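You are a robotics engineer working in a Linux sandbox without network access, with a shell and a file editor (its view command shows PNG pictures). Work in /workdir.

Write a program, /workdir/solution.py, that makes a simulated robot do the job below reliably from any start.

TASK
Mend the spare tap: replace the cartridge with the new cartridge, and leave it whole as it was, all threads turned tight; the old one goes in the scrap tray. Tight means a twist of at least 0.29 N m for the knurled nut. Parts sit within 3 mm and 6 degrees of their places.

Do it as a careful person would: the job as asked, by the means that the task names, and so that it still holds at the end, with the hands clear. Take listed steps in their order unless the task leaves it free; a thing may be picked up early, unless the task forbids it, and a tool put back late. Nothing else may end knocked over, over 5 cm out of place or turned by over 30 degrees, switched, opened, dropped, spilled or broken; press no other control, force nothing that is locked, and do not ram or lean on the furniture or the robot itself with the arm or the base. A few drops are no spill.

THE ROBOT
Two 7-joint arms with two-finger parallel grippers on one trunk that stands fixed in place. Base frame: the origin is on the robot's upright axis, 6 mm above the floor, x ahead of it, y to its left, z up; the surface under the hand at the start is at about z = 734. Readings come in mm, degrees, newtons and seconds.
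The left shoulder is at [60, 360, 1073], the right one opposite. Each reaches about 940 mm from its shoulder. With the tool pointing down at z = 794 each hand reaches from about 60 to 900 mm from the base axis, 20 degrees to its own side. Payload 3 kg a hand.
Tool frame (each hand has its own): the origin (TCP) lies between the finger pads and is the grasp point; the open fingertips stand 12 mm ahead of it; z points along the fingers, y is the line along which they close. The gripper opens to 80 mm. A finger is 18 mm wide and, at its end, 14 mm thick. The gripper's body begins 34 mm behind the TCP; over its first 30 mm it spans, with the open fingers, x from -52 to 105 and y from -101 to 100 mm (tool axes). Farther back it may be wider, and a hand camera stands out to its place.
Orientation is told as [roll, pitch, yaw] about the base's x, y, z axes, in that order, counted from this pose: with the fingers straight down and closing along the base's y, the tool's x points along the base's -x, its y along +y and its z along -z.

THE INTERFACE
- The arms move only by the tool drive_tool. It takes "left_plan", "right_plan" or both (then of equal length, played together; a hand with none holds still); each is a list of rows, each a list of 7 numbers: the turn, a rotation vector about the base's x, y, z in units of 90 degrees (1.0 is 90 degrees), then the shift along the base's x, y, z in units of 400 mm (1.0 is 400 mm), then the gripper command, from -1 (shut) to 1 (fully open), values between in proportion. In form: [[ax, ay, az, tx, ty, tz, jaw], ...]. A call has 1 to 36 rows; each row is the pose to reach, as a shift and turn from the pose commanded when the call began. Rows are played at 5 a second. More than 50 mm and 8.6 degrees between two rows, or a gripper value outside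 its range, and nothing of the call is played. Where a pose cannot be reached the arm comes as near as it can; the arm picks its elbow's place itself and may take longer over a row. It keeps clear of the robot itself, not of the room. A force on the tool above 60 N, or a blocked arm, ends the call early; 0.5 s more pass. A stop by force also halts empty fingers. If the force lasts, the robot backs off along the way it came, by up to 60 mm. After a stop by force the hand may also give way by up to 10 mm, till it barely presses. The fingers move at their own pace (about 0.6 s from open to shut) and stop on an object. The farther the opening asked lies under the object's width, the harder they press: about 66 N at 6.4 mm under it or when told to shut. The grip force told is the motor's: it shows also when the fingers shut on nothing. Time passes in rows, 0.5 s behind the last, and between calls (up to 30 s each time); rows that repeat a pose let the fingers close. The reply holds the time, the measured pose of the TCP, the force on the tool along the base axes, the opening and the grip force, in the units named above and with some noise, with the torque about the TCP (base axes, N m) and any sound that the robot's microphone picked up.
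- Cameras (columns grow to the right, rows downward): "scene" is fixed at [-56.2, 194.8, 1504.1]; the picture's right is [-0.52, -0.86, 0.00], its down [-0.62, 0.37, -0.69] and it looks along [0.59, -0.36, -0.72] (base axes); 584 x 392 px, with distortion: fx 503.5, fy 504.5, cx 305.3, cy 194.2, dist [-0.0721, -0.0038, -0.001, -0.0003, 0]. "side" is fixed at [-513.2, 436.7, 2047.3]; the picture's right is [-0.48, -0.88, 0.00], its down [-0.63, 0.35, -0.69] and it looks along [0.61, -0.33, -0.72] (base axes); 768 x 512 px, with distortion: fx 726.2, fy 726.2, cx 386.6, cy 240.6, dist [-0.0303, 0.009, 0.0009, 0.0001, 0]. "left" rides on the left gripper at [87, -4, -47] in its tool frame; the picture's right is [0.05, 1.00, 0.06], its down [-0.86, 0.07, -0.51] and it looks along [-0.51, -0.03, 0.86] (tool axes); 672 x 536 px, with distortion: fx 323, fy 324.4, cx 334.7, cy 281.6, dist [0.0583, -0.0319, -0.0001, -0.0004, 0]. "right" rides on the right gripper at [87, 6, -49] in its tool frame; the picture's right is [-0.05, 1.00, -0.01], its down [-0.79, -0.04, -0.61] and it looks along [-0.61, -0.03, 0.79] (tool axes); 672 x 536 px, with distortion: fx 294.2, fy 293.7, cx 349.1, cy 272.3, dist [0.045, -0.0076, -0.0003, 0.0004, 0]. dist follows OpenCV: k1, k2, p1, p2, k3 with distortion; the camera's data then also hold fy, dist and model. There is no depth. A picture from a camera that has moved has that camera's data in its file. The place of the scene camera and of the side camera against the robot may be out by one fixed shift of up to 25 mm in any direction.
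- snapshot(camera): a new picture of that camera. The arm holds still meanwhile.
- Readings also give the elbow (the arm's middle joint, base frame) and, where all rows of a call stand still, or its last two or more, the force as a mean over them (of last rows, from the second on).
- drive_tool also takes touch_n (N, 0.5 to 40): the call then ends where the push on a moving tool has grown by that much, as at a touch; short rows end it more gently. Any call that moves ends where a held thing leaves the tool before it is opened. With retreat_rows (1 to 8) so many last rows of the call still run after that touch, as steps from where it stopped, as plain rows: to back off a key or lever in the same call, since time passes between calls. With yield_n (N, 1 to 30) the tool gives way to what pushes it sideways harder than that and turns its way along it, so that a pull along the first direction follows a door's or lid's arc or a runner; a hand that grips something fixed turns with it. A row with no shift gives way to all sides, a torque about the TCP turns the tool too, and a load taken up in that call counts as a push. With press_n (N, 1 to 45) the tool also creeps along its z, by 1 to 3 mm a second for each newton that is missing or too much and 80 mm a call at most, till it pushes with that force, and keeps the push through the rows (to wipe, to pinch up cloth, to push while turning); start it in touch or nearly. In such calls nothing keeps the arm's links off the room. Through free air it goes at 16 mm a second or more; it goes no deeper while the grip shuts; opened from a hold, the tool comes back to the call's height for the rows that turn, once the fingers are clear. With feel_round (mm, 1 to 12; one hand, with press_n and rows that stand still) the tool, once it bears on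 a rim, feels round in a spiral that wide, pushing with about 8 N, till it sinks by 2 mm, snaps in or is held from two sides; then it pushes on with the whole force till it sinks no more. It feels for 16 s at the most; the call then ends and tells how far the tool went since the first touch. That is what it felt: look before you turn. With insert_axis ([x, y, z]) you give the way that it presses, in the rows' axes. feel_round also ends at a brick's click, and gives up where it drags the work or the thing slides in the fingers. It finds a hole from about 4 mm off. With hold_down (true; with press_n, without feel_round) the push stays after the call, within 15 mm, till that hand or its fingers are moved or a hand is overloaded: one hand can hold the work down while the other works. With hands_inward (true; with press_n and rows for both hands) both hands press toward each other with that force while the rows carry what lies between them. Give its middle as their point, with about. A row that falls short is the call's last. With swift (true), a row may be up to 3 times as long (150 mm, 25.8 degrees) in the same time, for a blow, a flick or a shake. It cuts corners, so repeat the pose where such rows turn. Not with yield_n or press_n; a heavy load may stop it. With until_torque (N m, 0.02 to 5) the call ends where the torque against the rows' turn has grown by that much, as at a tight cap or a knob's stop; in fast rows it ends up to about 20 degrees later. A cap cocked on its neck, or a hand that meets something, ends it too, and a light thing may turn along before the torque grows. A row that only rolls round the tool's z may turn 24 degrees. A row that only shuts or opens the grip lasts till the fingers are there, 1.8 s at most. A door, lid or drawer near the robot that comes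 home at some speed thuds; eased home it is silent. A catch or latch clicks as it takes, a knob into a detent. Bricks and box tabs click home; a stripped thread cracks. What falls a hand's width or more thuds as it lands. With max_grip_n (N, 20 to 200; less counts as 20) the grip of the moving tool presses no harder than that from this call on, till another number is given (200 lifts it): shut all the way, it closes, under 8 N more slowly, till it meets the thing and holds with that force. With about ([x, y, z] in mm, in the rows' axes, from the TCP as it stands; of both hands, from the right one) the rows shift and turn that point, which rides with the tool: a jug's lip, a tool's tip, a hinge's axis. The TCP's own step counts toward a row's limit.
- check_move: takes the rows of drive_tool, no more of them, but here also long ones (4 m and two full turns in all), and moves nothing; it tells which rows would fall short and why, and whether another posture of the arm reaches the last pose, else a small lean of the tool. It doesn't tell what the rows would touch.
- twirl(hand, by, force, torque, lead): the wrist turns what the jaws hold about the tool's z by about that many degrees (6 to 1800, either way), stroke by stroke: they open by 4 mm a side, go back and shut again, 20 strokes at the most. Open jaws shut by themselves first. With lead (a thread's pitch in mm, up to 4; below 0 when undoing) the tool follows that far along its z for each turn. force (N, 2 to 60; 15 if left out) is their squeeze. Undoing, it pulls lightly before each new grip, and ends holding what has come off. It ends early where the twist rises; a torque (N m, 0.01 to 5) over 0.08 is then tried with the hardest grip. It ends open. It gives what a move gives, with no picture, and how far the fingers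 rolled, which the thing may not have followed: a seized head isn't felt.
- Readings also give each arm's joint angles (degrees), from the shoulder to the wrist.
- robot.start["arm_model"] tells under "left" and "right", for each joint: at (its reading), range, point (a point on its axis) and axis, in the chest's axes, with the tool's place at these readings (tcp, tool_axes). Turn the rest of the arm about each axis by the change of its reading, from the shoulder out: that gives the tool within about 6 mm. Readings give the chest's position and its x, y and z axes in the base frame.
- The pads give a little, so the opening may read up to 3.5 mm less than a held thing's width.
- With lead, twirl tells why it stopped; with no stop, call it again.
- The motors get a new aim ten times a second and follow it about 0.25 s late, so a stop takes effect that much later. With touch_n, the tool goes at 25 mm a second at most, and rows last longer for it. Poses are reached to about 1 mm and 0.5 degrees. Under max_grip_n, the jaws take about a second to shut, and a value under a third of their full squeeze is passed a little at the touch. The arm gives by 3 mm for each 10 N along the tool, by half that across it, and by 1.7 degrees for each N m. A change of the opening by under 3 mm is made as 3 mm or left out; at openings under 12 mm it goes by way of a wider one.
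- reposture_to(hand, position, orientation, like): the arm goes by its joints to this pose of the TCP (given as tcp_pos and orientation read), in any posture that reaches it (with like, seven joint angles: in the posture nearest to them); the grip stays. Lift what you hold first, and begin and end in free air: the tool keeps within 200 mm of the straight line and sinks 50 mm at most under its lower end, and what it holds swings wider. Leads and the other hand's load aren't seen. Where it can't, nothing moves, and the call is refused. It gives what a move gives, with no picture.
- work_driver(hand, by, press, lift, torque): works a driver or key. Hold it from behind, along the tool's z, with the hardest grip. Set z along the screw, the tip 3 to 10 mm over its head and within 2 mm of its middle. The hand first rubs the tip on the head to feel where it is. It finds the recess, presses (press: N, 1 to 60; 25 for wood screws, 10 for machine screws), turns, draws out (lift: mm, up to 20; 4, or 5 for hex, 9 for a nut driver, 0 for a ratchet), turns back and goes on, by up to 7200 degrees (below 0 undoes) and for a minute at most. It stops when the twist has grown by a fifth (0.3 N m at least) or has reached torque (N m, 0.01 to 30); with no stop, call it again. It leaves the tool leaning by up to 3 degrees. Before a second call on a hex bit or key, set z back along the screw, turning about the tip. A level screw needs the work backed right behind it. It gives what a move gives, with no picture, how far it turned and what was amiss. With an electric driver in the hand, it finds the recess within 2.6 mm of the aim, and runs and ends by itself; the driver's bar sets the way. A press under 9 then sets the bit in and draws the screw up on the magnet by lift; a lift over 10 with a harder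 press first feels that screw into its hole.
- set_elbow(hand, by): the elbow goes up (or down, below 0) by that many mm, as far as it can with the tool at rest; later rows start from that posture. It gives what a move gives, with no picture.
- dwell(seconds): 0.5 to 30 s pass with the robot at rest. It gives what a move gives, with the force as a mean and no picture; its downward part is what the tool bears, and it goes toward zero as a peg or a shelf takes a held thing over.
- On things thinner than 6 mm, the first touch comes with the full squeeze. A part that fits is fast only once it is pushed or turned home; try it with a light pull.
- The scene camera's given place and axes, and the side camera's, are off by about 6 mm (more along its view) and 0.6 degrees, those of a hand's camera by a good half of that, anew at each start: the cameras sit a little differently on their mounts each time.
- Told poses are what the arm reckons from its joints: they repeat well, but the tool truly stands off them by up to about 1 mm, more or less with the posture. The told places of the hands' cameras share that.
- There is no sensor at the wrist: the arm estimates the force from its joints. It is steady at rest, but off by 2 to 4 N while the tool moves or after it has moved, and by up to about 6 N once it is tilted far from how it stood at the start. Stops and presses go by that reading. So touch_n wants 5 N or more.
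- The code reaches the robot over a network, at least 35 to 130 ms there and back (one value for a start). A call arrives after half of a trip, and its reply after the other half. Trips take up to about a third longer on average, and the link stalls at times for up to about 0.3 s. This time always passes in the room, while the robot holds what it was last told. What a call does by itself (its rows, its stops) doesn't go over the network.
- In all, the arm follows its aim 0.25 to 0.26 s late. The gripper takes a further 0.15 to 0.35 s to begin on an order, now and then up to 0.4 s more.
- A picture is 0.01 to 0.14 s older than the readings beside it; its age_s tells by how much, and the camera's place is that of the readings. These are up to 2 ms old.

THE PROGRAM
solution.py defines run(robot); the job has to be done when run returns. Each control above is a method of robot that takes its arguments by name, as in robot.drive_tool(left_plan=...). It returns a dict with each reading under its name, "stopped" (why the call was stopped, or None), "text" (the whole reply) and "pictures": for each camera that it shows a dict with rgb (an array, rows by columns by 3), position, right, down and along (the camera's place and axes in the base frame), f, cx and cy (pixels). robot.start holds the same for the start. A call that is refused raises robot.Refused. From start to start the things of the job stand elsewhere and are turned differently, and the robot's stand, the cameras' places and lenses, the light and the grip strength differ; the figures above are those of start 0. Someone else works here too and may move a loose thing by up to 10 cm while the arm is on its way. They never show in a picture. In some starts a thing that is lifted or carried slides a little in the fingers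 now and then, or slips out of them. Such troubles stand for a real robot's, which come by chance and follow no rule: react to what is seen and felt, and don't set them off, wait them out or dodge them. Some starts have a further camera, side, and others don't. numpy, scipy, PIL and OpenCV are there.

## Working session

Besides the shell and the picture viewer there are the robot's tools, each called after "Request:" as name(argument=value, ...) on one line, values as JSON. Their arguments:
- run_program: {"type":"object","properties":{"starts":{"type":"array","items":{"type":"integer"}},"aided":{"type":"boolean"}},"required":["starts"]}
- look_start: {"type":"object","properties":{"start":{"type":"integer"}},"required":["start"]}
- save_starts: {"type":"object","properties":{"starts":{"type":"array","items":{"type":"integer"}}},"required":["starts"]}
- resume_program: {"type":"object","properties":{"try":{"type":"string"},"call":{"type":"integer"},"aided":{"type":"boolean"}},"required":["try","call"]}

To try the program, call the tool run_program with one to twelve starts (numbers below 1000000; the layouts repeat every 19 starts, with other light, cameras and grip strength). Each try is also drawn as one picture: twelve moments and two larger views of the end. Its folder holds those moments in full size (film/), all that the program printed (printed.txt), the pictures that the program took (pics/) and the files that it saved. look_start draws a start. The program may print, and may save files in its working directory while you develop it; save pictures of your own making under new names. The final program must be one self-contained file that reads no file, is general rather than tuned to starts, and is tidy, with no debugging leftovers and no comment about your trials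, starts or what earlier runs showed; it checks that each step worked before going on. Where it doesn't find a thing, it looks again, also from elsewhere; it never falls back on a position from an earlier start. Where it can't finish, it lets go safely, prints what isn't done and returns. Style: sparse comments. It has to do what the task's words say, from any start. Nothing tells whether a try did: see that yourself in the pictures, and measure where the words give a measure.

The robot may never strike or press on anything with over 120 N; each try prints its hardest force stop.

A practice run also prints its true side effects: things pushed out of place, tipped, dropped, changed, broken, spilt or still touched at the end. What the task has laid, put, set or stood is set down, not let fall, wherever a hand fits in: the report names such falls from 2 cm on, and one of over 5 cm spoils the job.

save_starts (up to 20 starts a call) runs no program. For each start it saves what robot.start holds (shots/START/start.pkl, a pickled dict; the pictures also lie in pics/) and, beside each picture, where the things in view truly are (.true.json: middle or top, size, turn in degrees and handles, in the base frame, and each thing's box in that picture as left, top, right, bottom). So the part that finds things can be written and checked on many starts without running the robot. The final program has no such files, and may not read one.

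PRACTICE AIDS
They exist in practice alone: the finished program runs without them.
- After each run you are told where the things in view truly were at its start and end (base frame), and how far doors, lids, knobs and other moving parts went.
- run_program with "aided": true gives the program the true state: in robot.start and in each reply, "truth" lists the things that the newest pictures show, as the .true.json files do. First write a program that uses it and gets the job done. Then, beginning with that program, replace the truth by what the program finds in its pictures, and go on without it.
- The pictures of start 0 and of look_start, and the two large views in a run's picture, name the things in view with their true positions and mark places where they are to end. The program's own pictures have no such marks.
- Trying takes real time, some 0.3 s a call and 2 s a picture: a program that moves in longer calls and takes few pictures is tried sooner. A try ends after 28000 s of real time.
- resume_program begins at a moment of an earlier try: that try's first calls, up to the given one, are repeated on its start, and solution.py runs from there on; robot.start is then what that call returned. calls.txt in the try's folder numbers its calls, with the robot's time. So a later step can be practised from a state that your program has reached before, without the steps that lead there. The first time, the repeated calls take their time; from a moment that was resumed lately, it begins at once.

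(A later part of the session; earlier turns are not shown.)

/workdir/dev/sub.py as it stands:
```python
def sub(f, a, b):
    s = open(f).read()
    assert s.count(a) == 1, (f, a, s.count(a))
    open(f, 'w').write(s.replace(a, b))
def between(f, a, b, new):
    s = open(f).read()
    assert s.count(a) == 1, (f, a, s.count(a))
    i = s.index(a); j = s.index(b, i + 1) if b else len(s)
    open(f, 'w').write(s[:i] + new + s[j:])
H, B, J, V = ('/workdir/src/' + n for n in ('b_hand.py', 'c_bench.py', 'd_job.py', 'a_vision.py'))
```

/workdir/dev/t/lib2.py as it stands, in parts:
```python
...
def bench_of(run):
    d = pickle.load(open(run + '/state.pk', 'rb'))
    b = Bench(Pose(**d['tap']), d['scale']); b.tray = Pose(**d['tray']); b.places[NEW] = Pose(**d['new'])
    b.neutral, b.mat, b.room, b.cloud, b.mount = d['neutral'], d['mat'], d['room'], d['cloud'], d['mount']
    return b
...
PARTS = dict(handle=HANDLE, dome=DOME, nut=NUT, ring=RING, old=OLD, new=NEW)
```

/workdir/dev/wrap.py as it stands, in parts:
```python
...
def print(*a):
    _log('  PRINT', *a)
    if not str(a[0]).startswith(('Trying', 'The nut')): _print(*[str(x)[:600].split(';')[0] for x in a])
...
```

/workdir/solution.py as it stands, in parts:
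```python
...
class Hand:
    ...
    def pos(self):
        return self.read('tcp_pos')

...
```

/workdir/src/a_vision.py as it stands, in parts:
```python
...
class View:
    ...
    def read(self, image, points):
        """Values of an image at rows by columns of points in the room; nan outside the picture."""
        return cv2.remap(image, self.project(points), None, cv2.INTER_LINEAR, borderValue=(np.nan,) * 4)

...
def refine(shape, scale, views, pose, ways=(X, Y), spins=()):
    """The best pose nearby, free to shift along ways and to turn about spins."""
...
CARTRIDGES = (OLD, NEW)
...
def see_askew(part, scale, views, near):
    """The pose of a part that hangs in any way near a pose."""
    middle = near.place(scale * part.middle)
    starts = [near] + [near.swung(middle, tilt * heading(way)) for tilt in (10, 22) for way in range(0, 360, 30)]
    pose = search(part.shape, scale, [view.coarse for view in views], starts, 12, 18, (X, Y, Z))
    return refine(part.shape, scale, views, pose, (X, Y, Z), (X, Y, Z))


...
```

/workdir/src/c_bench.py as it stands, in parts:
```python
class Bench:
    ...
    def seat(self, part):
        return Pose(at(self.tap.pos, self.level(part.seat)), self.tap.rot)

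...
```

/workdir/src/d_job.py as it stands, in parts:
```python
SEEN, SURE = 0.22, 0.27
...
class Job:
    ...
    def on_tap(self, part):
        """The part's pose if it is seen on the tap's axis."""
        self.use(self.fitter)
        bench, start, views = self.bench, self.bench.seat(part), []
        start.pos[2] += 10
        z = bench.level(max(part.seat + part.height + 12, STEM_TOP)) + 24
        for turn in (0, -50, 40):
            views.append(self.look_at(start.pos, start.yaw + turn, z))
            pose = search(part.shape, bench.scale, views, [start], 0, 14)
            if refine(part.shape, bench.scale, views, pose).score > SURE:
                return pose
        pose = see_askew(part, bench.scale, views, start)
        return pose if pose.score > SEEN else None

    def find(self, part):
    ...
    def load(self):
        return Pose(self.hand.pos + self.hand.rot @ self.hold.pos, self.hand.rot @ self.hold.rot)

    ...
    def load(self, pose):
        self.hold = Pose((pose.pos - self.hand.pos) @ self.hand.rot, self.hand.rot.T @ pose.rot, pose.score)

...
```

```bash
cd /workdir && sed -n 330,620p src/d_job.py
```

```text
        self.bench.places[self.held] = self.load
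        self.laid.add(self.held)
        self.release()

    def free_spot(self, lean, shun):
        """Where to put the held part: the old cartridge in the tray if this hand gets there, else on the mat."""
        hand, bench, part = self.hand, self.bench, self.held
        hands = [hand] + [self.helper] * (part is OLD) + [self.fitter]
        for spots, merit in [bench.tray_spots(hand)] * (part is OLD) + [bench.mat_spots(hands, part, shun)]:
            for spot, yaw in bench.best_spots(spots, merit, hands, part, self.hold, lean, bench.gape(self.width)):
                if hand.can_reach(spot - self.base(turned(yaw, *lean)), yaw, lean):
                    return spot, yaw
        raise Mishap('there is no room to put it down')

    def park(self, lean=PLUMB, shun=None):
        for _ in range(4):
            spot, yaw = self.free_spot(lean, shun)
            tcp, tray = spot - self.base(turned(yaw, *lean)), self.bench.tray
            self.fly(tcp, yaw, tcp[2] + 50, lean)
            if self.bench.in_tray(spot) and lean == PLUMB:
                self.find_tray(self.tray_looks())
            if apart(tray.pos, self.bench.tray.pos) < 8 and abs(self.hand.yaw - yaw) < 1:
                return self.set_down(spot[2])
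        raise Mishap('the tray did not stay in its place')

    def lift(self, part):
        """Takes a part as it lies with either hand. Gives the lean to put it down with, or None if it is hemmed in."""
        bench, hands = self.bench, [self.fitter, self.helper]
        if part is OLD and not len(bench.tray_spots(self.fitter)[0]):
            hands.reverse()
        grasps = bench.leaning_grasps(part)
        for hand in hands:
            tried = []
            for grip, width, lean in grasps:
                yaw, slant = angles(grip.rot)
                if (not hand.can_face(grip.pos, yaw) or hand.spare_reach(grip.place(200 * Z)) < 0
                        or any(abs(grip.rot - rot).max() < 0.15 for rot in tried)):
                    continue
                tried.append(grip.rot)
                yaw, start = hand.nearest_yaw(grip.pos, yaw), grip.place(55 * Z)
                self.use(hand)
                if hand.can_reach(grip.pos, yaw, slant) and hand.can_reach(start, yaw, slant):
                    self.fly(start, yaw, start[2], slant, bench.gape(width, TIGHT_PLAY))
                    self.grasp(part, bench.places[part], grip.pos, yaw, width, TIGHT_PLAY)
                    hand.back_off(30, step=8)
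                    return lean
        return None

    def shift(self, part):
        """Puts a part in a better place, standing if there is room for that, or else clears a neighbour away."""
        pose, places = self.bench.places[part], self.bench.places
        for other in sorted(places, key=lambda other: apart(places[other].pos, pose.pos)):
            if other is part or (other is not OLD and apart(self.find(other).pos, pose.pos) < 150):
                lean = self.lift(other)
                if lean:
                    return self.park(lean, None if other is part else pose)
        raise Mishap('neither hand can get at it')

    def pick(self, part):
        bench = self.bench
        for _ in range(6):
            if self.find(part).tilt <= 6 and part is NEW:
                self.find_rib()
            yaw = bench.grip_yaw(self.hand, part)
            if yaw is not None:
                break
            self.shift(part)
        else:
            raise Mishap('it could not be stood up')
        pose, up = bench.places[part], bench.grip_height(part) * Z
        self.fly(pose.pos, yaw, (pose.pos + up)[2] + 45, jaw=bench.gape(part.width))
        pose = search(part.shape, bench.scale, [self.hand.look()], [pose], 10, spins=[Z] * bool(part.core))
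        if pose.score < SEEN:
            raise Mishap('it was no longer there')
        turn = wrap(pose.yaw - yaw) * bool(part.core)
        turn = 90 * round(turn / 90) if part is NEW else turn
        self.grasp(part, Pose(pose.pos, turned(yaw + turn)), pose.pos + up, yaw)
        self.hand.back_off(30, step=10)

    # Working on the tap

    def strokes(self):
        middle = np.mean(self.hand.yaw_range(self.bench.tap.pos))
        return middle - 120, middle + 120

    def regrip(self, z, yaw):
        self.hand.go(z=z)
        self.hand.go(jaw=NUT.width * self.bench.scale + 14, hold=3)
        self.hand.go(self.bench.tap.pos, z, yaw, PLUMB, hold=1)
        self.clamp(NUT)

    def unscrew(self):
        """Turns the nut back under a light pull till it lifts."""
        hand, axis = self.hand, self.bench.tap.pos
        low, high = self.strokes()
        for _ in range(10):
            start, slack = hand.pos[2], hand.aim[2]
            hand.go(axis, slack + 4.5)
            for yaw in np.linspace(low, high, 4)[1:]:
                lead = PITCH * (yaw - low) / 360
                hand.go(axis, slack + 4.5 + lead, yaw)
                if hand.pos[2] > start + lead + 2:
                    hand.move(z=slack + lead + 9, step=1.5, hold=1)
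                    if hand.pos[2] > start + lead + 5:
                        return
            self.regrip(slack + lead, low)
        raise Mishap('it did not come loose')

    def take_off(self, part, pose):
        hand, bench = self.hand, self.bench
        yaw = self.strokes()[0] if part is NUT else wrap(pose.yaw)
        self.grasp(part, pose, pose.pos + bench.grip_height(part) * Z, yaw)
        if part is NUT:
            self.unscrew()
        hand.go(z=hand.aim[2] + 28, step=2.5)
        hand.go(z=max(hand.aim[2], self.safe_height([hand.aim])), step=15, hold=1)
        expected = self.hold.pos
        self.measure_hold()
        if self.hold.tilt < 1.5:
            self.offsets.append(np.clip(self.hold.pos[0] - expected[0], -2, 2))

    def over_tap(self, gap):
        """The TCP, yaw and lean that hold the part upright over its seat."""
        bench, hold = self.bench, self.hold
        entry = at(bench.tap.pos, bench.level(NECK_TOP if self.held is NEW else STEM_TOP) + gap)
        yaw, lean = angles(bench.tap.rot @ hold.rot.T)
        yaw = self.strokes()[1] if self.held is NUT else self.hand.nearest_yaw(entry, yaw)
        lean = lean if hold.tilt > 1.5 else PLUMB
        return entry - turned(yaw, *lean) @ (hold.pos - np.mean(self.offsets) * X), yaw, lean

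    def put_on(self):
        """Brings the held part over the tap and lowers it onto its seat."""
        hand, part = self.hand, self.held
        seat, slack = self.bench.level(part.seat), {NUT: 7.0, RING: 2.5}.get(part, 5.0)
        tcp, yaw, lean = self.over_tap(14)
        self.fly(tcp, yaw, tcp[2], lean)
        self.measure_hold()
        tcp, yaw, lean = self.over_tap(6)
        hand.settle(tcp, yaw, lean=lean)
        for ahead, aside, turn in NUDGES:
            tcp, yaw, lean = self.over_tap(0)
            hand.move(tcp + turned(yaw) @ (ahead, aside, 0), None, yaw + turn * bool(part.core), lean)
            hand.move(z=seat - self.hold.pos[2] - 9, step=3, touch_n=part.push)
            if self.load.pos[2] > seat + slack or not self.gripping:
                self.measure_hold()
            if self.load.pos[2] < seat + slack:
                return
            hand.move(z=hand.aim[2] + 3)
        raise Mishap('it did not go on')

    def screw_on(self):
        """Runs the nut down, then turns it against its seat till the twist is well over what is asked."""
        hand = self.hand
        low, high = self.strokes()
        if hand.lean != PLUMB:
            self.regrip(hand.aim[2], high)
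        hand.move(z=hand.aim[2] - 2.5)
        for _ in range(9):
            if not hand.move(self.bench.tap.pos, hand.aim[2] - 1, low, until_torque=0.5):
                most = 0.0
                while hand.yaw > low - 10 and hand.move(yaw=hand.yaw - 1.2, hold=2):
                    most = max(most, hand.twist)
                    if most > 2.7 * TIGHT or (most > 1.7 * TIGHT and hand.twist < most - 0.05):
                        return most
            self.regrip(hand.pos[2], high)
        raise Mishap('it did not come tight')

    def press(self, part):
        """Pushes a loosely set part home with the fingertips."""
        hand, seat = self.hand, self.bench.seat(part)
        top = seat.pos[2] + part.height * self.bench.scale + FINGERTIPS
        hand.settle(at(seat.pos, hand.aim[2]), hand.yaw, lean=PLUMB, jaw=20 if part is DOME else 0)
        hand.go(hold=4)
        hand.go(z=top + 10, step=8, hold=1)
        rest = hand.push
        for depth in range(3, 36, 3):
            if not hand.move(z=top - depth, step=2, hold=1) or 'snap' in hand.sounds or hand.push - rest > 47:
                break
        hand.move(z=top + 25, step=5)
        hand.go(jaw=self.bench.gape(part.width))

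    def sits_home(self, part):
        pose = self.on_tap(part)
        if pose is None:
            return False
        slack = 0.9 if part in (DOME, HANDLE) and 'snap' not in self.hand.sounds else 1.8
        return pose.pos[2] - self.seats[OLD if part is NEW else part] < slack

    # The steps

    def remove(self, part):
        if part in self.bench.places:
            return
        pose = self.on_tap(part)
        if pose:
            self.seats.setdefault(part, pose.pos[2])
            self.take_off(part, pose)
            self.park()
        elif part is not OLD or OLD not in self.seats:
            self.find(part)

    def scrap(self):
        for _ in range(5):
            pose = self.find(OLD)
            self.find_tray(self.tray_looks())
            if OLD in self.laid and self.bench.in_tray(pose.place(OLD.middle), 36):
                return
            self.shift(OLD)
        raise Mishap('it is not in the tray')

    def fit(self, part):
        self.remove(part)
        self.pick(part)
        self.hand.sounds = ''
        self.put_on()
        if part is NUT:
            print(f'The nut is tightened with {self.screw_on():.2f} N m.')
        self.release()
        if (part in (DOME, HANDLE) and 'snap' not in self.hand.sounds) or (part is NEW and not self.sits_home(part)):
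            self.press(part)
        if not self.sits_home(part):
            raise Mishap('it does not sit in its place')

    def recover(self):
        """Empties the hand and draws it back."""
        hand, part = self.hand, self.held
        if not (part and self.gripping):
            self.held = None
            hand.move(jaw=max(hand.jaw, hand.opening + 15), hold=3)
            hand.back_off(40, step=10)
        elif apart(self.foot, self.bench.tap.pos) < 12 and self.foot[2] < self.bench.stack(part)[:, 2].max() - 4:
            self.release()
        else:
            self.park(hand.lean)

    def give_up(self):
        with suppress(Mishap):
            self.recover()
        if self.held:
            self.hand.move(z=self.bench.level(0), step=5, touch_n=8)
            self.release()

    def persist(self, words, step, *args):
        """Whether the step worked within a few attempts."""
        for attempt in range(6):
            try:
                if attempt:
                    self.recover()
                step(*args)
                return True
            except Mishap as mishap:
                print(f'Trying to {words}: {mishap}.')
        self.give_up()
        return False

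    def steps(self):
        return [('find the tap, the tray and the new cartridge', self.survey),
                *((f'take off the {part.name}', self.remove, part) for part in (HANDLE, DOME, NUT, RING, OLD)),
                ('put the old cartridge in the scrap tray', self.scrap),
                *((f'fit the {part.name}', self.fit, part) for part in (NEW, RING, NUT, DOME, HANDLE)),
                ('see that the old cartridge is still in the tray', self.scrap)]


def run(robot):
    job = Job(robot)
    undone = [words for words, *_ in job.steps()]
    try:
        for words, step, *args in job.steps():
            if job.persist(words, step, *args):
                undone.remove(words)
            elif step != job.scrap:
                break
    except (Stuck, Mishap, robot.Refused) as trouble:
        print(f'Stopped: {trouble}.')
        with suppress(Mishap, robot.Refused):
            job.give_up()
    with suppress(Mishap, robot.Refused):
        job.hand.stow()
    print(f'Not done: {"; ".join(undone)}.' if undone else 'The tap is mended.')
```

```bash
cd /workdir && cat dev/t/cover.py dev/drops.py dev/wrap.py dev/build.sh; cat dev/t/lib2.py; ls runs | tail -30; du -sh runs; df -h . | tail -1
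```

```text
exec(open('/workdir/dev/t/lib2.py').read())
from collections import Counter
rng = np.random.default_rng(int(sys.argv[1])); hands = [Hand(FakeRobot, s) for s in ('left', 'right')]
def parked(run):
    b = bench_of(run); L = open(run + '/log.txt').read()
    for k in ('handle', 'dome', 'nut', 'ring', 'old'):
        m = re.search(r'> find  ' + k + r'[^<]*<(\[.*\]) y(\S+) s', L); b.places[PARTS[k]] = Pose(np.array(eval(m[1])), turned(float(m[2])))
    return b
def free(b, part, pose):
    pts = pose.place(b.scale * part.bulk); ob = b.obstacles(part); mid = pose.place(b.scale * part.middle)
    loc = abs((pts - b.tap.pos) @ b.tap.rot)[:, :2] / b.scale
    return not ((loc < (45, 60)).all(1).any() or any(b.in_tray(p, 49) for p in pts[::3]) or cKDTree(ob).query(pts)[0].min() < 7 or any(apart(q.pos, mid) < 42 for o, q in b.places.items() if o is not part))
cnt = Counter(); t0 = time.time()
for run in sys.argv[3:]:
    b0 = parked(run); full = dict(b0.places)
    for it in range(int(sys.argv[2])):
        k = rng.choice(list(PARTS)); part = PARTS[k]; b = b0
        order = [HANDLE, DOME, NUT, RING]
        b.places = {p: q for p, q in full.items() if (p in order and (part in CARTRIDGES or order.index(p) < order.index(part))) or p is (NEW if part is OLD or (part is not NEW and it % 2) else OLD)}
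        while 1:
            st = part.stances[rng.integers(len(part.stances))] if rng.random() < .6 else (0, 0) if part in (RING, HANDLE) else (90, 0)
            rot = turned(rng.uniform(-180, 180), *st); c = b.tap.pos + rng.uniform(50, 190) * heading(rng.uniform(0, 360))
            c = c - b.scale * ((part.bulk - part.middle) @ rot[2]).min() * Z - b.scale * rot @ part.middle
            if free(b, part, Pose(c, rot)): break
        way = rot[:, 1] * rng.choice([1, -1]) * [1, 1, 0]
        for i in range(1, 25):
            if not free(b, part, Pose(c + 2 * i * way, rot)): c = c + 2 * (i - 1) * way; break
        b.places[part] = Pose(c, rot)
        gs = b.leaning_grasps(part); res = 'none'
        for h in hands:
            g = next((g for g in gs if h.can_face(g[0].pos, angles(g[0].rot)[0]) and h.spare_reach(g[0].place(200 * Z)) >= 0), None)
            if g:
                tilt = angle_of((turned(0, *g[2]) @ g[0].rot.T @ rot)[2, 2]); res = h.side[0] + ('-up' if tilt < 50 else '-lie'); break
        if res == 'none':
            b.places = {p: (q if p in (part, OLD) else Pose(q.pos + 2000, q.rot)) for p, q in b.places.items()}
            if any(h.can_face(g[0].pos, angles(g[0].rot)[0]) and h.spare_reach(g[0].place(200 * Z)) >= 0 for g in b.leaning_grasps(part) for h in hands): res = 'clear'
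            else: print(run[-2:], k, st, ((Pose(c, rot).place(part.middle) - b.tap.pos) @ b.tap.rot)[:2].round(), 'yaw', round(angles(rot)[0] if st[0] != 90 else bearing(rot[:, 2])), len(gs))
        cnt[res] += 1
print(cnt, time.time() - t0)

# ---- dev only: lets parts fall in mid-carry, to practise the recovery
def _install_drops(parts, rate):
    rng = np.random.default_rng(int(sum(_R[0].start['left_tcp_pos']) * 10 + _R[0].start['pictures']['left']['f'] * 10) + _SEED)
    todo = {p: rng.choice(['park', 'put_on']) for p in parts if rng.random() < rate}
    if OLD in todo: todo[OLD] = 'park'
    if NEW in todo: todo[NEW] = 'put_on'
    fly = Job.fly
    def _fly(self, xy, yaw, z=None, lean=PLUMB, jaw=None):
        caller = _sys._getframe(1).f_code.co_name
        if self.held and todo.get(self.held) == caller and lean == PLUMB:
            del todo[self.held]
            h = self.hand
            goal = np.r_[at(xy, h.aim[2]), yaw, lean]
            top = self.safe_height(np.linspace(h.aim, goal, 12))
            u, w = rng.random(), rng.random()
            if w < 0.35 and caller == 'put_on':
                h.go(z=h.aim[2] + u * (top - h.aim[2]), step=25); rest = dict(z=h.aim[2] + 30)
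            elif w < 0.35:
                h.go(xy, top, yaw, step=22); h.go(z=top + u * (z + 30 - top), step=22); rest = dict(z=h.aim[2] - 10)
            else:
                u = 0.3 + 0.6 * u if caller == 'park' else 0.6 * u
                h.go(z=top, step=25)
                a, b = (h.aim + k * (goal - h.aim) for k in (u * 0.9, u * 0.9 + 0.25))
                h.go(a[:2], top, a[3], step=22); rest = dict(xy=b[:2], yaw=b[3])
            _log('  ** DROP', self.held.name, caller, _fmt(self.foot - self.bench.tap.pos))
            h.move(lean=(rng.normal(0, _TIP), rng.normal(0, _TIP / 2)))
            h.move(jaw=h.opening + 14, step=8, hold=1, **rest)
            h.move(jaw=0, lean=PLUMB, hold=6)
            raise Mishap('DROP')
        return fly(self, xy, yaw, z, lean, jaw)
    Job.fly = _fly
_plain = _run
def _run(robot):
    _install_drops(_PARTS, _RATE)
    _plain(robot)


# ---- dev instrumentation (not part of the final program)
import pickle as _pk, sys as _sys, traceback as _tb, time as _time
_NAMES = {'mixer handle': 'handle', 'cover dome': 'dome', 'knurled nut': 'nut', 'thrust ring': 'ring', 'cartridge': 'old', 'new cartridge': 'new', 'scrap tray': 'tray', 'spare tap leaflet': 'leaflet'}
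def _log(*a):
    with open('log.txt', 'a') as f: f.write(' '.join(str(x) for x in a) + '\n')
def _fmt(x):
    if isinstance(x, Pose):
        tilt = np.degrees(np.arccos(np.clip(x.rot[2, 2], -1, 1)))
        return f"<{np.round(x.pos, 1).tolist()} y{wrap(x.yaw):.1f}" + (f" t{tilt:.0f}" if tilt > 1.5 else '') + f" s{x.score:.2f}>"
    if isinstance(x, Part): return x.name
    if isinstance(x, Hand): return x.side
    if isinstance(x, np.ndarray): return str(np.round(x, 1).tolist()) if x.size < 7 else f'arr{x.shape}'
    if isinstance(x, (float, np.floating)): return f'{x:.2f}'
    if isinstance(x, (list, tuple)): return '[' + ' '.join(_fmt(y) for y in x[:4]) + ']'
    if isinstance(x, (View, Shape, Job)): return ''
    return str(x)[:40]
def _where():
    out, f = [], _sys._getframe(2)
    while f:
        if isinstance(f.f_locals.get('self'), Job) and not f.f_code.co_name.startswith(('_', '<')): out.append(f.f_code.co_name)
        f = f.f_back
    out = [n for n in out if n not in ('fly', 'look_at', 'look_round')]
    return out[0] if out else '-'
class _Robot:
    def __init__(s, robot):
        s.r, s.start, s.Refused, s.n, s.truth, s.last = robot, robot.start, robot.Refused, 0, {}, robot.start
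        s.note(robot.start)
    def note(s, r):
        ch = []
        for t in r.get('truth') or []:
            n = _NAMES.get(t['name'])
            if n:
                o = s.truth.get(n)
                if o is None or (o['centre'], o['yaw'], o['tilt']) != (t['centre'], t['yaw'], t['tilt']):
                    ch.append(f"{n}:{[int(v) for v in t['centre']]} y{wrap(t['yaw'] + 90):.0f} t{t['tilt']}")
                s.truth[n] = t
        return ch
    def __getattr__(s, name):
        def call(**kw):
            s.n += 1
            l = getattr(s.r, name)(**kw)
            if name == 'check_move': return l
            s.last = l
            extra = [x.replace('the force on the tool changed by as much as was asked', 'TOUCH').split('; the comm')[0][:110] for x in l['text'].split('\n') if not x.startswith(('time', 'left_', 'right_', 'chest', 'left joints', 'right joints'))]
            for h in ('left', 'right'):
                if h + '_plan' in kw or kw.get('hand') == h:
                    _log(f"{s.n} {h[0]} {_where()} t={l['time']} p={l[h+'_tcp_pos']} o={l[h+'_orientation']} F={l[h+'_wrist_force']} Tz={l[h+'_ft_torque'][2]} j={[round(a) for a in l[h+'_joint angles']]} w={l[h+'_opening']} g={l[h+'_grasp_force']:.0f}".replace(', ', ','), *extra, *s.note(l))
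            return l
        return call
    def snapshot(s, camera):
        s.n += 1
        r = s.r.snapshot(camera=camera)
        w = _where()
        _log(s.n, 'look', w, *s.note(r))
        q = dict(r['pictures'][camera]); rgb = q.pop('rgb')
        q.update(truth=dict(s.truth), tcp=s.last.get(camera + '_tcp_pos'), ori=s.last.get(camera + '_orientation'), side=camera, png=cv2.imencode('.png', np.ascontiguousarray(rgb[..., ::-1]))[1])
        _pk.dump(q, open(f'{s.n:03d}_{w}.pkl', 'wb'))
        return r
def _trace(owner, name):
    fn = owner[name] if isinstance(owner, dict) else getattr(owner, name)
    def traced(*a, **k):
        try: r = fn(*a, **k)
        except Exception as e:
            if not getattr(e, 'told', 0):
                e.told = 1; _log('  !!', name, *map(_fmt, a), repr(e))
            raise
        j = a[0] if a and isinstance(a[0], Job) else None
        more = ''
        if name == 'measure_hold': more = _fmt(j.held) + _fmt(j.hold)
        b = j and j.bench
        if name == 'find_tap' and r: more = f'{_fmt(b.tap)} scale {b.scale:.3f} mount {np.round(j.hand.mount, 2)}'
        if name == 'on_tap' and r: more = f'dz {r.pos[2] - b.level(a[1].seat):.1f}'
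        if name == 'map_table':
            _pk.dump({k: (dict(pos=v.pos, rot=v.rot) if isinstance(v, Pose) else v) for k, v in dict(tap=b.tap, tray=b.tray, new=b.places.get(NEW), scale=b.scale, mount=j.hand.mount, neutral=b.neutral, mat=b.mat, room=b.room, cloud=b.cloud).items()}, open('state.pk', 'wb'))
        _log('  >', name, *map(_fmt, a), '=', _fmt(r) if r is not None else '', more)
        return r
    if isinstance(owner, dict): owner[name] = traced
    else: setattr(owner, name, traced)
for _n in _TRACE_JOB:
    if hasattr(Job, _n): _trace(Job, _n)
for _n in _TRACE_TOP:
    if _n in globals(): _trace(globals(), _n)
_print = print
def print(*a):
    _log('  PRINT', *a)
    if not str(a[0]).startswith(('Trying', 'The nut')): _print(*[str(x)[:600].split(';')[0] for x in a])
_run, _R = run, []
def run(robot):
    _R.append(_Robot(robot))
    try: _run(_R[0])
    except Exception:
        print(_tb.format_exc()[-500:])
    print('calls', _R[0].n, 't', _R[0].last['time'], 'cpu', round(_time.process_time()))
#!/bin/bash
# build.sh [extra files] : dev build with logging;  build.sh final : the tidy program alone
cd /workdir
if [ "$1" = final ]; then cat src/[a-z]_*.py > solution.py; else
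( cat src/[a-z]_*.py; echo; echo "_TRACE_JOB='find_tap map_table measure_hold on_tap take_off set_down find pick put_on screw_on scrap fit park inspect shift press recover remove'.split()
_TRACE_TOP='see_standing see_part table_height likely_handles see_tray rib_contrast changed_spots'.split()"; cat dev/wrap.py "$@" ) > solution.py; fi
python3 -c "import ast;ast.parse(open('solution.py').read())" && wc -l solution.py
import sys, glob, pickle, re, time
exec(''.join(open(f).read() for f in sorted(glob.glob('/workdir/src/[a-z]_*.py'))))
_s = open('/workdir/dev/t/lib.py').read(); exec(_s[_s.index('def load'):])
def bench_of(run):
    d = pickle.load(open(run + '/state.pk', 'rb'))
    b = Bench(Pose(**d['tap']), d['scale']); b.tray = Pose(**d['tray']); b.places[NEW] = Pose(**d['new'])
    b.neutral, b.mat, b.room, b.cloud, b.mount = d['neutral'], d['mat'], d['room'], d['cloud'], d['mount']
    return b
class FakeRobot:
    start = {f'{s}_{k}': v for s in ('left', 'right') for k, v in dict(tcp_pos=[500, 0, 900], orientation=[0, 0, 0], opening=80).items()}
PARTS = dict(handle=HANDLE, dome=DOME, nut=NUT, ring=RING, old=OLD, new=NEW)
013_start11
014_start11
015_start0
016_start14
016_start15
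017_start11
018_start14
019_start14
020_start15
020_start16
020_start17
020_start18
020_start19
020_start20
020_start21
020_start22
020_start23
020_start24
020_start25
020_start26
021_start23
022_start23
023_start23
023_start26
023_start27
023_start28
023_start29
023_start30
023_start31
023_start32
3.6G	runs
/dev/vda        252G  5.3G   76G   7% /
```

```bash
cd /workdir && cp -r src dev/old/src4 && cat dev/t/ontap.py; cat dev/t/lib.py | sed -n 1,60p; cat dev/ev.py; cat dev/seg.sh
```

```text
exec(open('/workdir/dev/t/lib2.py').read())
from collections import defaultdict
res = defaultdict(list)
seen = set()
for run in sorted(glob.glob('runs/*_start*'), reverse=True):
    if run.split('_')[1] in seen or len(glob.glob(run + '/*on_tap.pkl')) < 5: continue
    try: b = bench_of(run)
    except Exception: continue
    seen.add(run.split('_')[1])
    lines = open(run + '/log.txt').read().split('\n')
    for i, l in enumerate(lines):
        m = re.match(r'(\d+) look on_tap', l)
        if not m: continue
        nxt = next((x for x in lines[i:] if x.startswith('  > on_tap')), None)
        if not nxt: continue
        name = nxt.split()[2]
        v = load(f'{run}/{int(m[1]):03d}_on_tap.pkl', b.mount)
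        for k, part in PARTS.items():
            if k == 'new': continue
            st = b.seat(part); st.pos[2] += 10
            p = search(part.shape, b.scale, [v], [st], 0, 14)
            p.score = refine(part.shape, b.scale, [v], p).score
            res[name, k].append((p.score, p.pos[2] - b.level(part.seat), run[5:], m[1]))
print(len(seen))
for (name, k), r in sorted(res.items()):
    s = np.array([x[0] for x in r]); true = k == name or (k, name) == ('old', 'new')
    worst = min(r) if true else max(r)
    print(f'top={name:7s} shape={k:7s} n={len(s)}', 'TRUE ' if true else 'false', np.percentile(s, [0, 10, 50, 90, 100]).round(2), f'dz {worst[1]:.1f}', *worst[2:])
import sys, glob, pickle, re, time
exec(open('/workdir/src/a_vision.py').read())
def load(f, mount):
    d = pickle.load(open(f, 'rb')); d['rgb'] = cv2.imdecode(d['png'], 1)[..., ::-1]
    v = View(d, mount); v.d = d; v.name = f
    return v
NAMES={'handle':'mixer handle','dome':'cover dome','nut':'knurled nut','ring':'thrust ring','new':'new cartridge','old':'cartridge'}
def true(v,name,s):
    t=v.d['truth'][NAMES[name]]; off={'handle':33,'new':1.5,'old':1.5}.get(name,0)*s
    return Pose(at(t['centre'],t['foot_top_z'][0])+off*heading(t['yaw']+90),turned(t['yaw']+90))
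def draw(v,shape,s,pose,r=60,out=240):
    P,_=shape.outline((v.eye-pose.pos)@pose.rot/s); px=v.project(pose.pos+s*P@pose.rot.T); c=(px.max(0)+px.min(0))/2; r=max(np.ptp(px,axis=0))*.6
    k=out/(2*r); M=np.array([[1/k,0,c[0]-r],[0,1/k,c[1]-r]])
    im=cv2.warpAffine(v.rgb[...,::-1],M,(out,out),flags=cv2.WARP_INVERSE_MAP|cv2.INTER_CUBIC)
    im=cv2.convertScaleAbs(im,alpha=min(3,110/max(im.mean(),1)))
    for p in (px-c+r)*k: cv2.circle(im,(int(round(p[0])),int(round(p[1]))),0,(0,255,0),-1)
    return im[::-1,::-1].copy()
def tile(ims,cols,f):
    ims=ims+[0*ims[0]]*(-len(ims)%cols)
    cv2.imwrite(f,np.vstack([np.hstack(ims[i:i+cols]) for i in range(0,len(ims),cols)]))
"""ev.py runs... : the mishaps of runs, with the truth beside each find"""
import sys, re
for run in sys.argv[1:]:
    print('==', run); truth = {}; n = 0; last = None; reps = 0; k = 0; shown = {}
    for l in open(run + '/log.txt'):
        l = l.rstrip()
        if not l.startswith(' '):
            m = re.match(r'\d+', l)
            n = m[0] if m else n
            for a, c, y, t in re.findall(r'(\w+):\[([^\]]*)\] y(-?\d+) t(\d+)', l): truth[a] = f'[{c}] y{y} t{t}'.replace(', ', ',')
            continue
        o = None
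        if '> inspect' in l: k += 1
        if 'DROP' in l and '**' in l: o = re.sub(r'\.\d', '', l.strip())
        elif l.startswith('  !!') and 'DROP' not in l: o = re.sub(r'<.*>|\[.*\]|Mishap', '', l.strip())
        elif l.startswith('  > find ') and k: o = f'find({k}) ' + re.sub(r'\.\d\b', '', l.split(None, 2)[2]).replace(', ', ',')
        elif l.startswith('  > shift'): o = 'shifted ' + l.split()[2]
        if o:
            name = re.search(r'handle|dome|nut|ring|old|new', l.replace('hold', ''))
            if name and 'DROP' not in o: o += ' TRUE ' + truth.get(name[0], '?')
            k = 0
            key = re.sub(r'<.*>', '', o); shown[key] = shown.get(key, 0) + 1
            if shown[key] <= 1 + ('TRUE' not in o): print(n, re.sub(' +', ' ', o.replace(' cartridge', '')))
#!/bin/bash
# seg.sh run from to : compact log lines
awk -v a=$2 -v b=$3 '/^[0-9]/{n=$1} n>=a && n<=b' runs/$1/log.txt | grep -v -E "^[0-9]+ look [a-z_]+$|> (recover|remove|see_standing)" | sed -E 's/ Tz=[^ ]*//; s/ j=\[[^]]*\]//; s/stopped in row [0-9]* \([a-z]* hand\): //; s/ t=[0-9.]*//; s/ cartridge//; s/, /,/g; s/ +/ /g' | cut -c1-${4:-210}
```

```bash
cd /workdir && cat > dev/t/askew.py <<'E'
exec(open('/workdir/dev/t/lib2.py').read())
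for run in sorted(glob.glob('runs/02*_start*')):
    try: b = bench_of(run)
    except Exception: continue
    lines = open(run + '/log.txt').read().split('\n'); cur = []
    for l in lines:
        m = re.match(r'(\d+) look on_tap', l)
        if m: cur.append(int(m[1]))
        if l.startswith('  > on_tap'):
            if len(cur) >= 2:
                name = l.split()[2]; vs = [load(f'{run}/{n:03d}_on_tap.pkl', b.mount) for n in cur]
                out = []
                for k, part in PARTS.items():
                    if k == 'new': continue
                    st = b.seat(part); st.pos[2] += 10
                    p = see_askew(part, b.scale, vs, st); out.append(f'{k}:{p.score:.2f}/t{p.tilt:.0f}')
                print(run[5:], cur, name, l.split('=')[1][:50].strip()[-14:], *out, flush=True)
            cur = []
E
timeout 550 python3 dev/t/askew.py
```

```text
020_start15 [57, 59, 61] handle  handle:0.09/t16 dome:0.40/t0 nut:0.20/t14 ring:0.18/t21 old:0.12/t26
020_start15 [269, 273] ring s0.33> dz -1.4 handle:0.12/t26 dome:0.13/t23 nut:0.15/t10 ring:0.45/t0 old:0.34/t2
020_start15 [480, 482, 484] handle  handle:0.09/t25 dome:0.41/t0 nut:0.20/t6 ring:0.17/t22 old:0.11/t27
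020_start19 [194, 198, 202] new  handle:0.09/t9 dome:0.09/t21 nut:0.18/t21 ring:0.25/t5 old:0.20/t29
020_start22 [201, 205, 209] new  handle:0.08/t22 dome:0.17/t22 nut:0.19/t12 ring:0.23/t8 old:0.19/t27
020_start23 [165, 169, 173] old  handle:0.10/t23 dome:0.15/t22 nut:0.14/t24 ring:0.10/t30 old:0.29/t1
023_start23 [78, 82, 86] dome  handle:0.11/t9 dome:0.21/t2 nut:0.51/t0 ring:0.12/t18 old:0.20/t0
023_start23 [232, 236, 240] new  handle:0.09/t10 dome:0.16/t23 nut:0.15/t17 ring:0.23/t6 old:0.16/t25
023_start23 [335, 339, 343] ring  handle:0.10/t12 dome:0.12/t8 nut:0.14/t7 ring:0.17/t25 old:0.37/t0
023_start23 [418, 422, 426] nut  handle:0.10/t8 dome:0.12/t20 nut:0.15/t8 ring:0.38/t1 old:0.35/t0
023_start23 [610, 612, 614] handle  handle:0.11/t13 dome:0.41/t0 nut:0.19/t12 ring:0.17/t22 old:0.11/t25
023_start26 [60, 62, 64] handle  handle:0.11/t23 dome:0.47/t0 nut:0.23/t13 ring:0.18/t13 old:0.15/t25
023_start26 [101, 105, 109] dome  handle:0.11/t10 dome:0.19/t11 nut:0.55/t0 ring:0.13/t14 old:0.20/t0
023_start26 [207, 211, 215] nut  handle:0.12/t8 dome:0.13/t21 nut:0.15/t8 ring:0.43/t0 old:0.34/t1
023_start26 [333, 337, 341] ring  handle:0.11/t9 dome:0.12/t11 nut:0.16/t11 ring:0.19/t23 old:0.41/t0
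```

```bash
cd /workdir && ls runs | tr '\n' ' '; echo; grep -l -E "left the tool|slipped" runs/*/log.txt | tr '\n' ' '; echo; for r in $(grep -l -E "left the tool" runs/0[012]*/log.txt); do echo == $r; grep -E -B1 "left the tool" $r | sed -E 's/ Tz=[^ ]*//; s/ j=\[[^]]*\]//; s/ F=\[[^]]*\]//; s/, /,/g' | cut -c1-230; done
```

```text
002_start0 003_start0 004_start0 005_start0 006_start0 007_start0 008_start0 009_start0 011_start1 011_start2 011_start3 012_start1 012_start10 012_start11 012_start12 012_start13 012_start2 012_start4 012_start5 012_start6 012_start7 012_start8 012_start9 013_start11 014_start11 015_start0 016_start14 016_start15 017_start11 018_start14 019_start14 020_start15 020_start16 020_start17 020_start18 020_start19 020_start20 020_start21 020_start22 020_start23 020_start24 020_start25 020_start26 021_start23 022_start23 023_start23 023_start26 023_start27 023_start28 023_start29 023_start30 023_start31 023_start32 
runs/011_start2/log.txt runs/011_start3/log.txt runs/012_start13/log.txt runs/012_start8/log.txt runs/020_start15/log.txt runs/020_start19/log.txt runs/020_start22/log.txt runs/023_start23/log.txt runs/023_start27/log.txt 
== runs/011_start2/log.txt
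spot (np.float64(838.754845034029),array([416.42896966,-72.07844914]))
48 l carry t=64.5 p=[416.1,-72.2,929.2] e=[0.0,0.0,0.0] o=[0.0,0.3,-4.0] w=36.1 g=0 heard: thud stopped in row 5 (left hand): the held thing left the tool; the commanded pose is now the  cover dome:[429,-55,761] y-95 t0
== runs/011_start3/log.txt
222 l  t=391.6 p=[401.9,70.1,782.5] e=[-0.1,0.1,-0.5] o=[0.0,-0.1,-2.6] w=75.9 g=0
223 l  t=393.3 p=[403.7,66.2,795.5] e=[0.0,0.0,0.0] o=[-0.6,-0.2,-2.6] w=0.0 g=40 stopped in row 4 (left hand): the held thing left the tool; the commanded pose is now the  cover dome:[404,65,757] y-93 t90
== runs/012_start13/log.txt
251 look again_got
252 l  t=413.2 p=[389.4,187.7,826.8] e=[0.0,0.0,0.0] o=[-4.7,-2.1,68.9] w=0.0 g=32 stops so far: 1,the hardest at 60 N stopped in row 3 (left hand): the held thing left the tool; the commanded pose is now the  mixer handle:[344,18
== runs/012_start8/log.txt
spot (np.float64(833.5668302290676),array([481.796308 ,-72.0978988]))
32 l carry t=43.0 p=[498.8,-48.0,931.3] e=[0.0,0.0,0.0] o=[0.0,-0.2,-2.8] w=18.2 g=0 heard: thud stopped in row 5 (left hand): the held thing left the tool; the commanded pose is now the  mixer handle:[582,-114,790] y105 t42 scrap
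== runs/020_start15/log.txt
51 l park t=102.6 p=[447.3,138.2,904.7] o=[-0.2,0.1,-70.9] w=39.4 g=36 handle:[437,169,902] y-71 t0
52 l park t=103.8 p=[447.5,138.1,829.9] o=[-0.3,0.3,-70.7] w=23.8 g=0 heard: thud stopped in row 4 (left hand): the held thing left the tool handle:[370,184,750] y94 t168
--
472 l shift t=914.7 p=[398.0,175.6,789.3] o=[-6.7,-20.0,-147.4] w=40.1 g=36 handle:[388,208,776] y-148 t90
474 l park t=917.1 p=[398.8,176.3,913.8] o=[-6.7,-19.7,-147.4] w=0.0 g=27 heard: thud stopped in row 6 (left hand): the held thing left the tool handle:[504,346,750] y58 t90
== runs/020_start19/log.txt
186 l clamp t=325.3 p=[443.0,90.4,800.5] o=[0.1,0.0,179.1] w=8.9 g=45
187 l pick t=326.8 p=[442.8,90.9,830.5] o=[0.1,0.0,179.1] w=0.0 g=35 stopped in row 3 (left hand): the held thing left the tool new:[445,91,773] y179 t0
== runs/020_start22/log.txt
194 l clamp t=319.2 p=[361.5,-63.4,797.0] o=[-0.1,0.0,3.7] w=9.0 g=54 new:[363,-65,768] y94 t0
195 l pick t=320.3 p=[361.7,-63.7,826.9] o=[-0.1,0.0,3.7] w=0.0 g=41 stopped in row 3 (left hand): the held thing left the tool new:[362,-65,768] y94 t0
== runs/023_start23/log.txt
71 l park t=127.4 p=[579.1,62.2,927.8] o=[0.1,0.0,-12.9] w=51.1 g=52 dome:[580,62,915] y-13 t0
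72 l park t=128.9 p=[579.6,61.6,848.1] o=[0.1,0.2,-12.8] w=0.0 g=31 heard: thud stopped in row 4 (left hand): the held thing left the tool dome:[584,63,762] y-14 t0
== runs/023_start27/log.txt
441 l shift t=823.6 p=[380.1,120.2,795.1] o=[-0.6,-29.5,3.3] w=9.6 g=42 new:[410,121,792] y3 t90
443 l park t=825.0 p=[380.0,119.7,860.4] o=[-0.7,-29.4,3.1] w=0.0 g=33 stopped in row 3 (left hand): the held thing left the tool new:[332,122,679] y0 t108
```

```bash
cd /workdir && python3 - <<'E'
exec(open('/workdir/dev/sub.py').read())
sub(J, """            if refine(part.shape, bench.scale, views, pose).score > SURE:
                return pose
        pose = see_askew(part, bench.scale, views, start)
        return pose if pose.score > SEEN else None
""", """            score = refine(part.shape, bench.scale, views, pose).score
            if score > SURE:
                return pose
        askew = see_askew(part, bench.scale, views, start)
        if askew.score > max(SURE, 1.25 * score):
            return askew
        return pose if score > (SEEN if part in CARTRIDGES else 0.9 * SURE) else None
""")
E
dev/build.sh
```

```text
1558 solution.py
```

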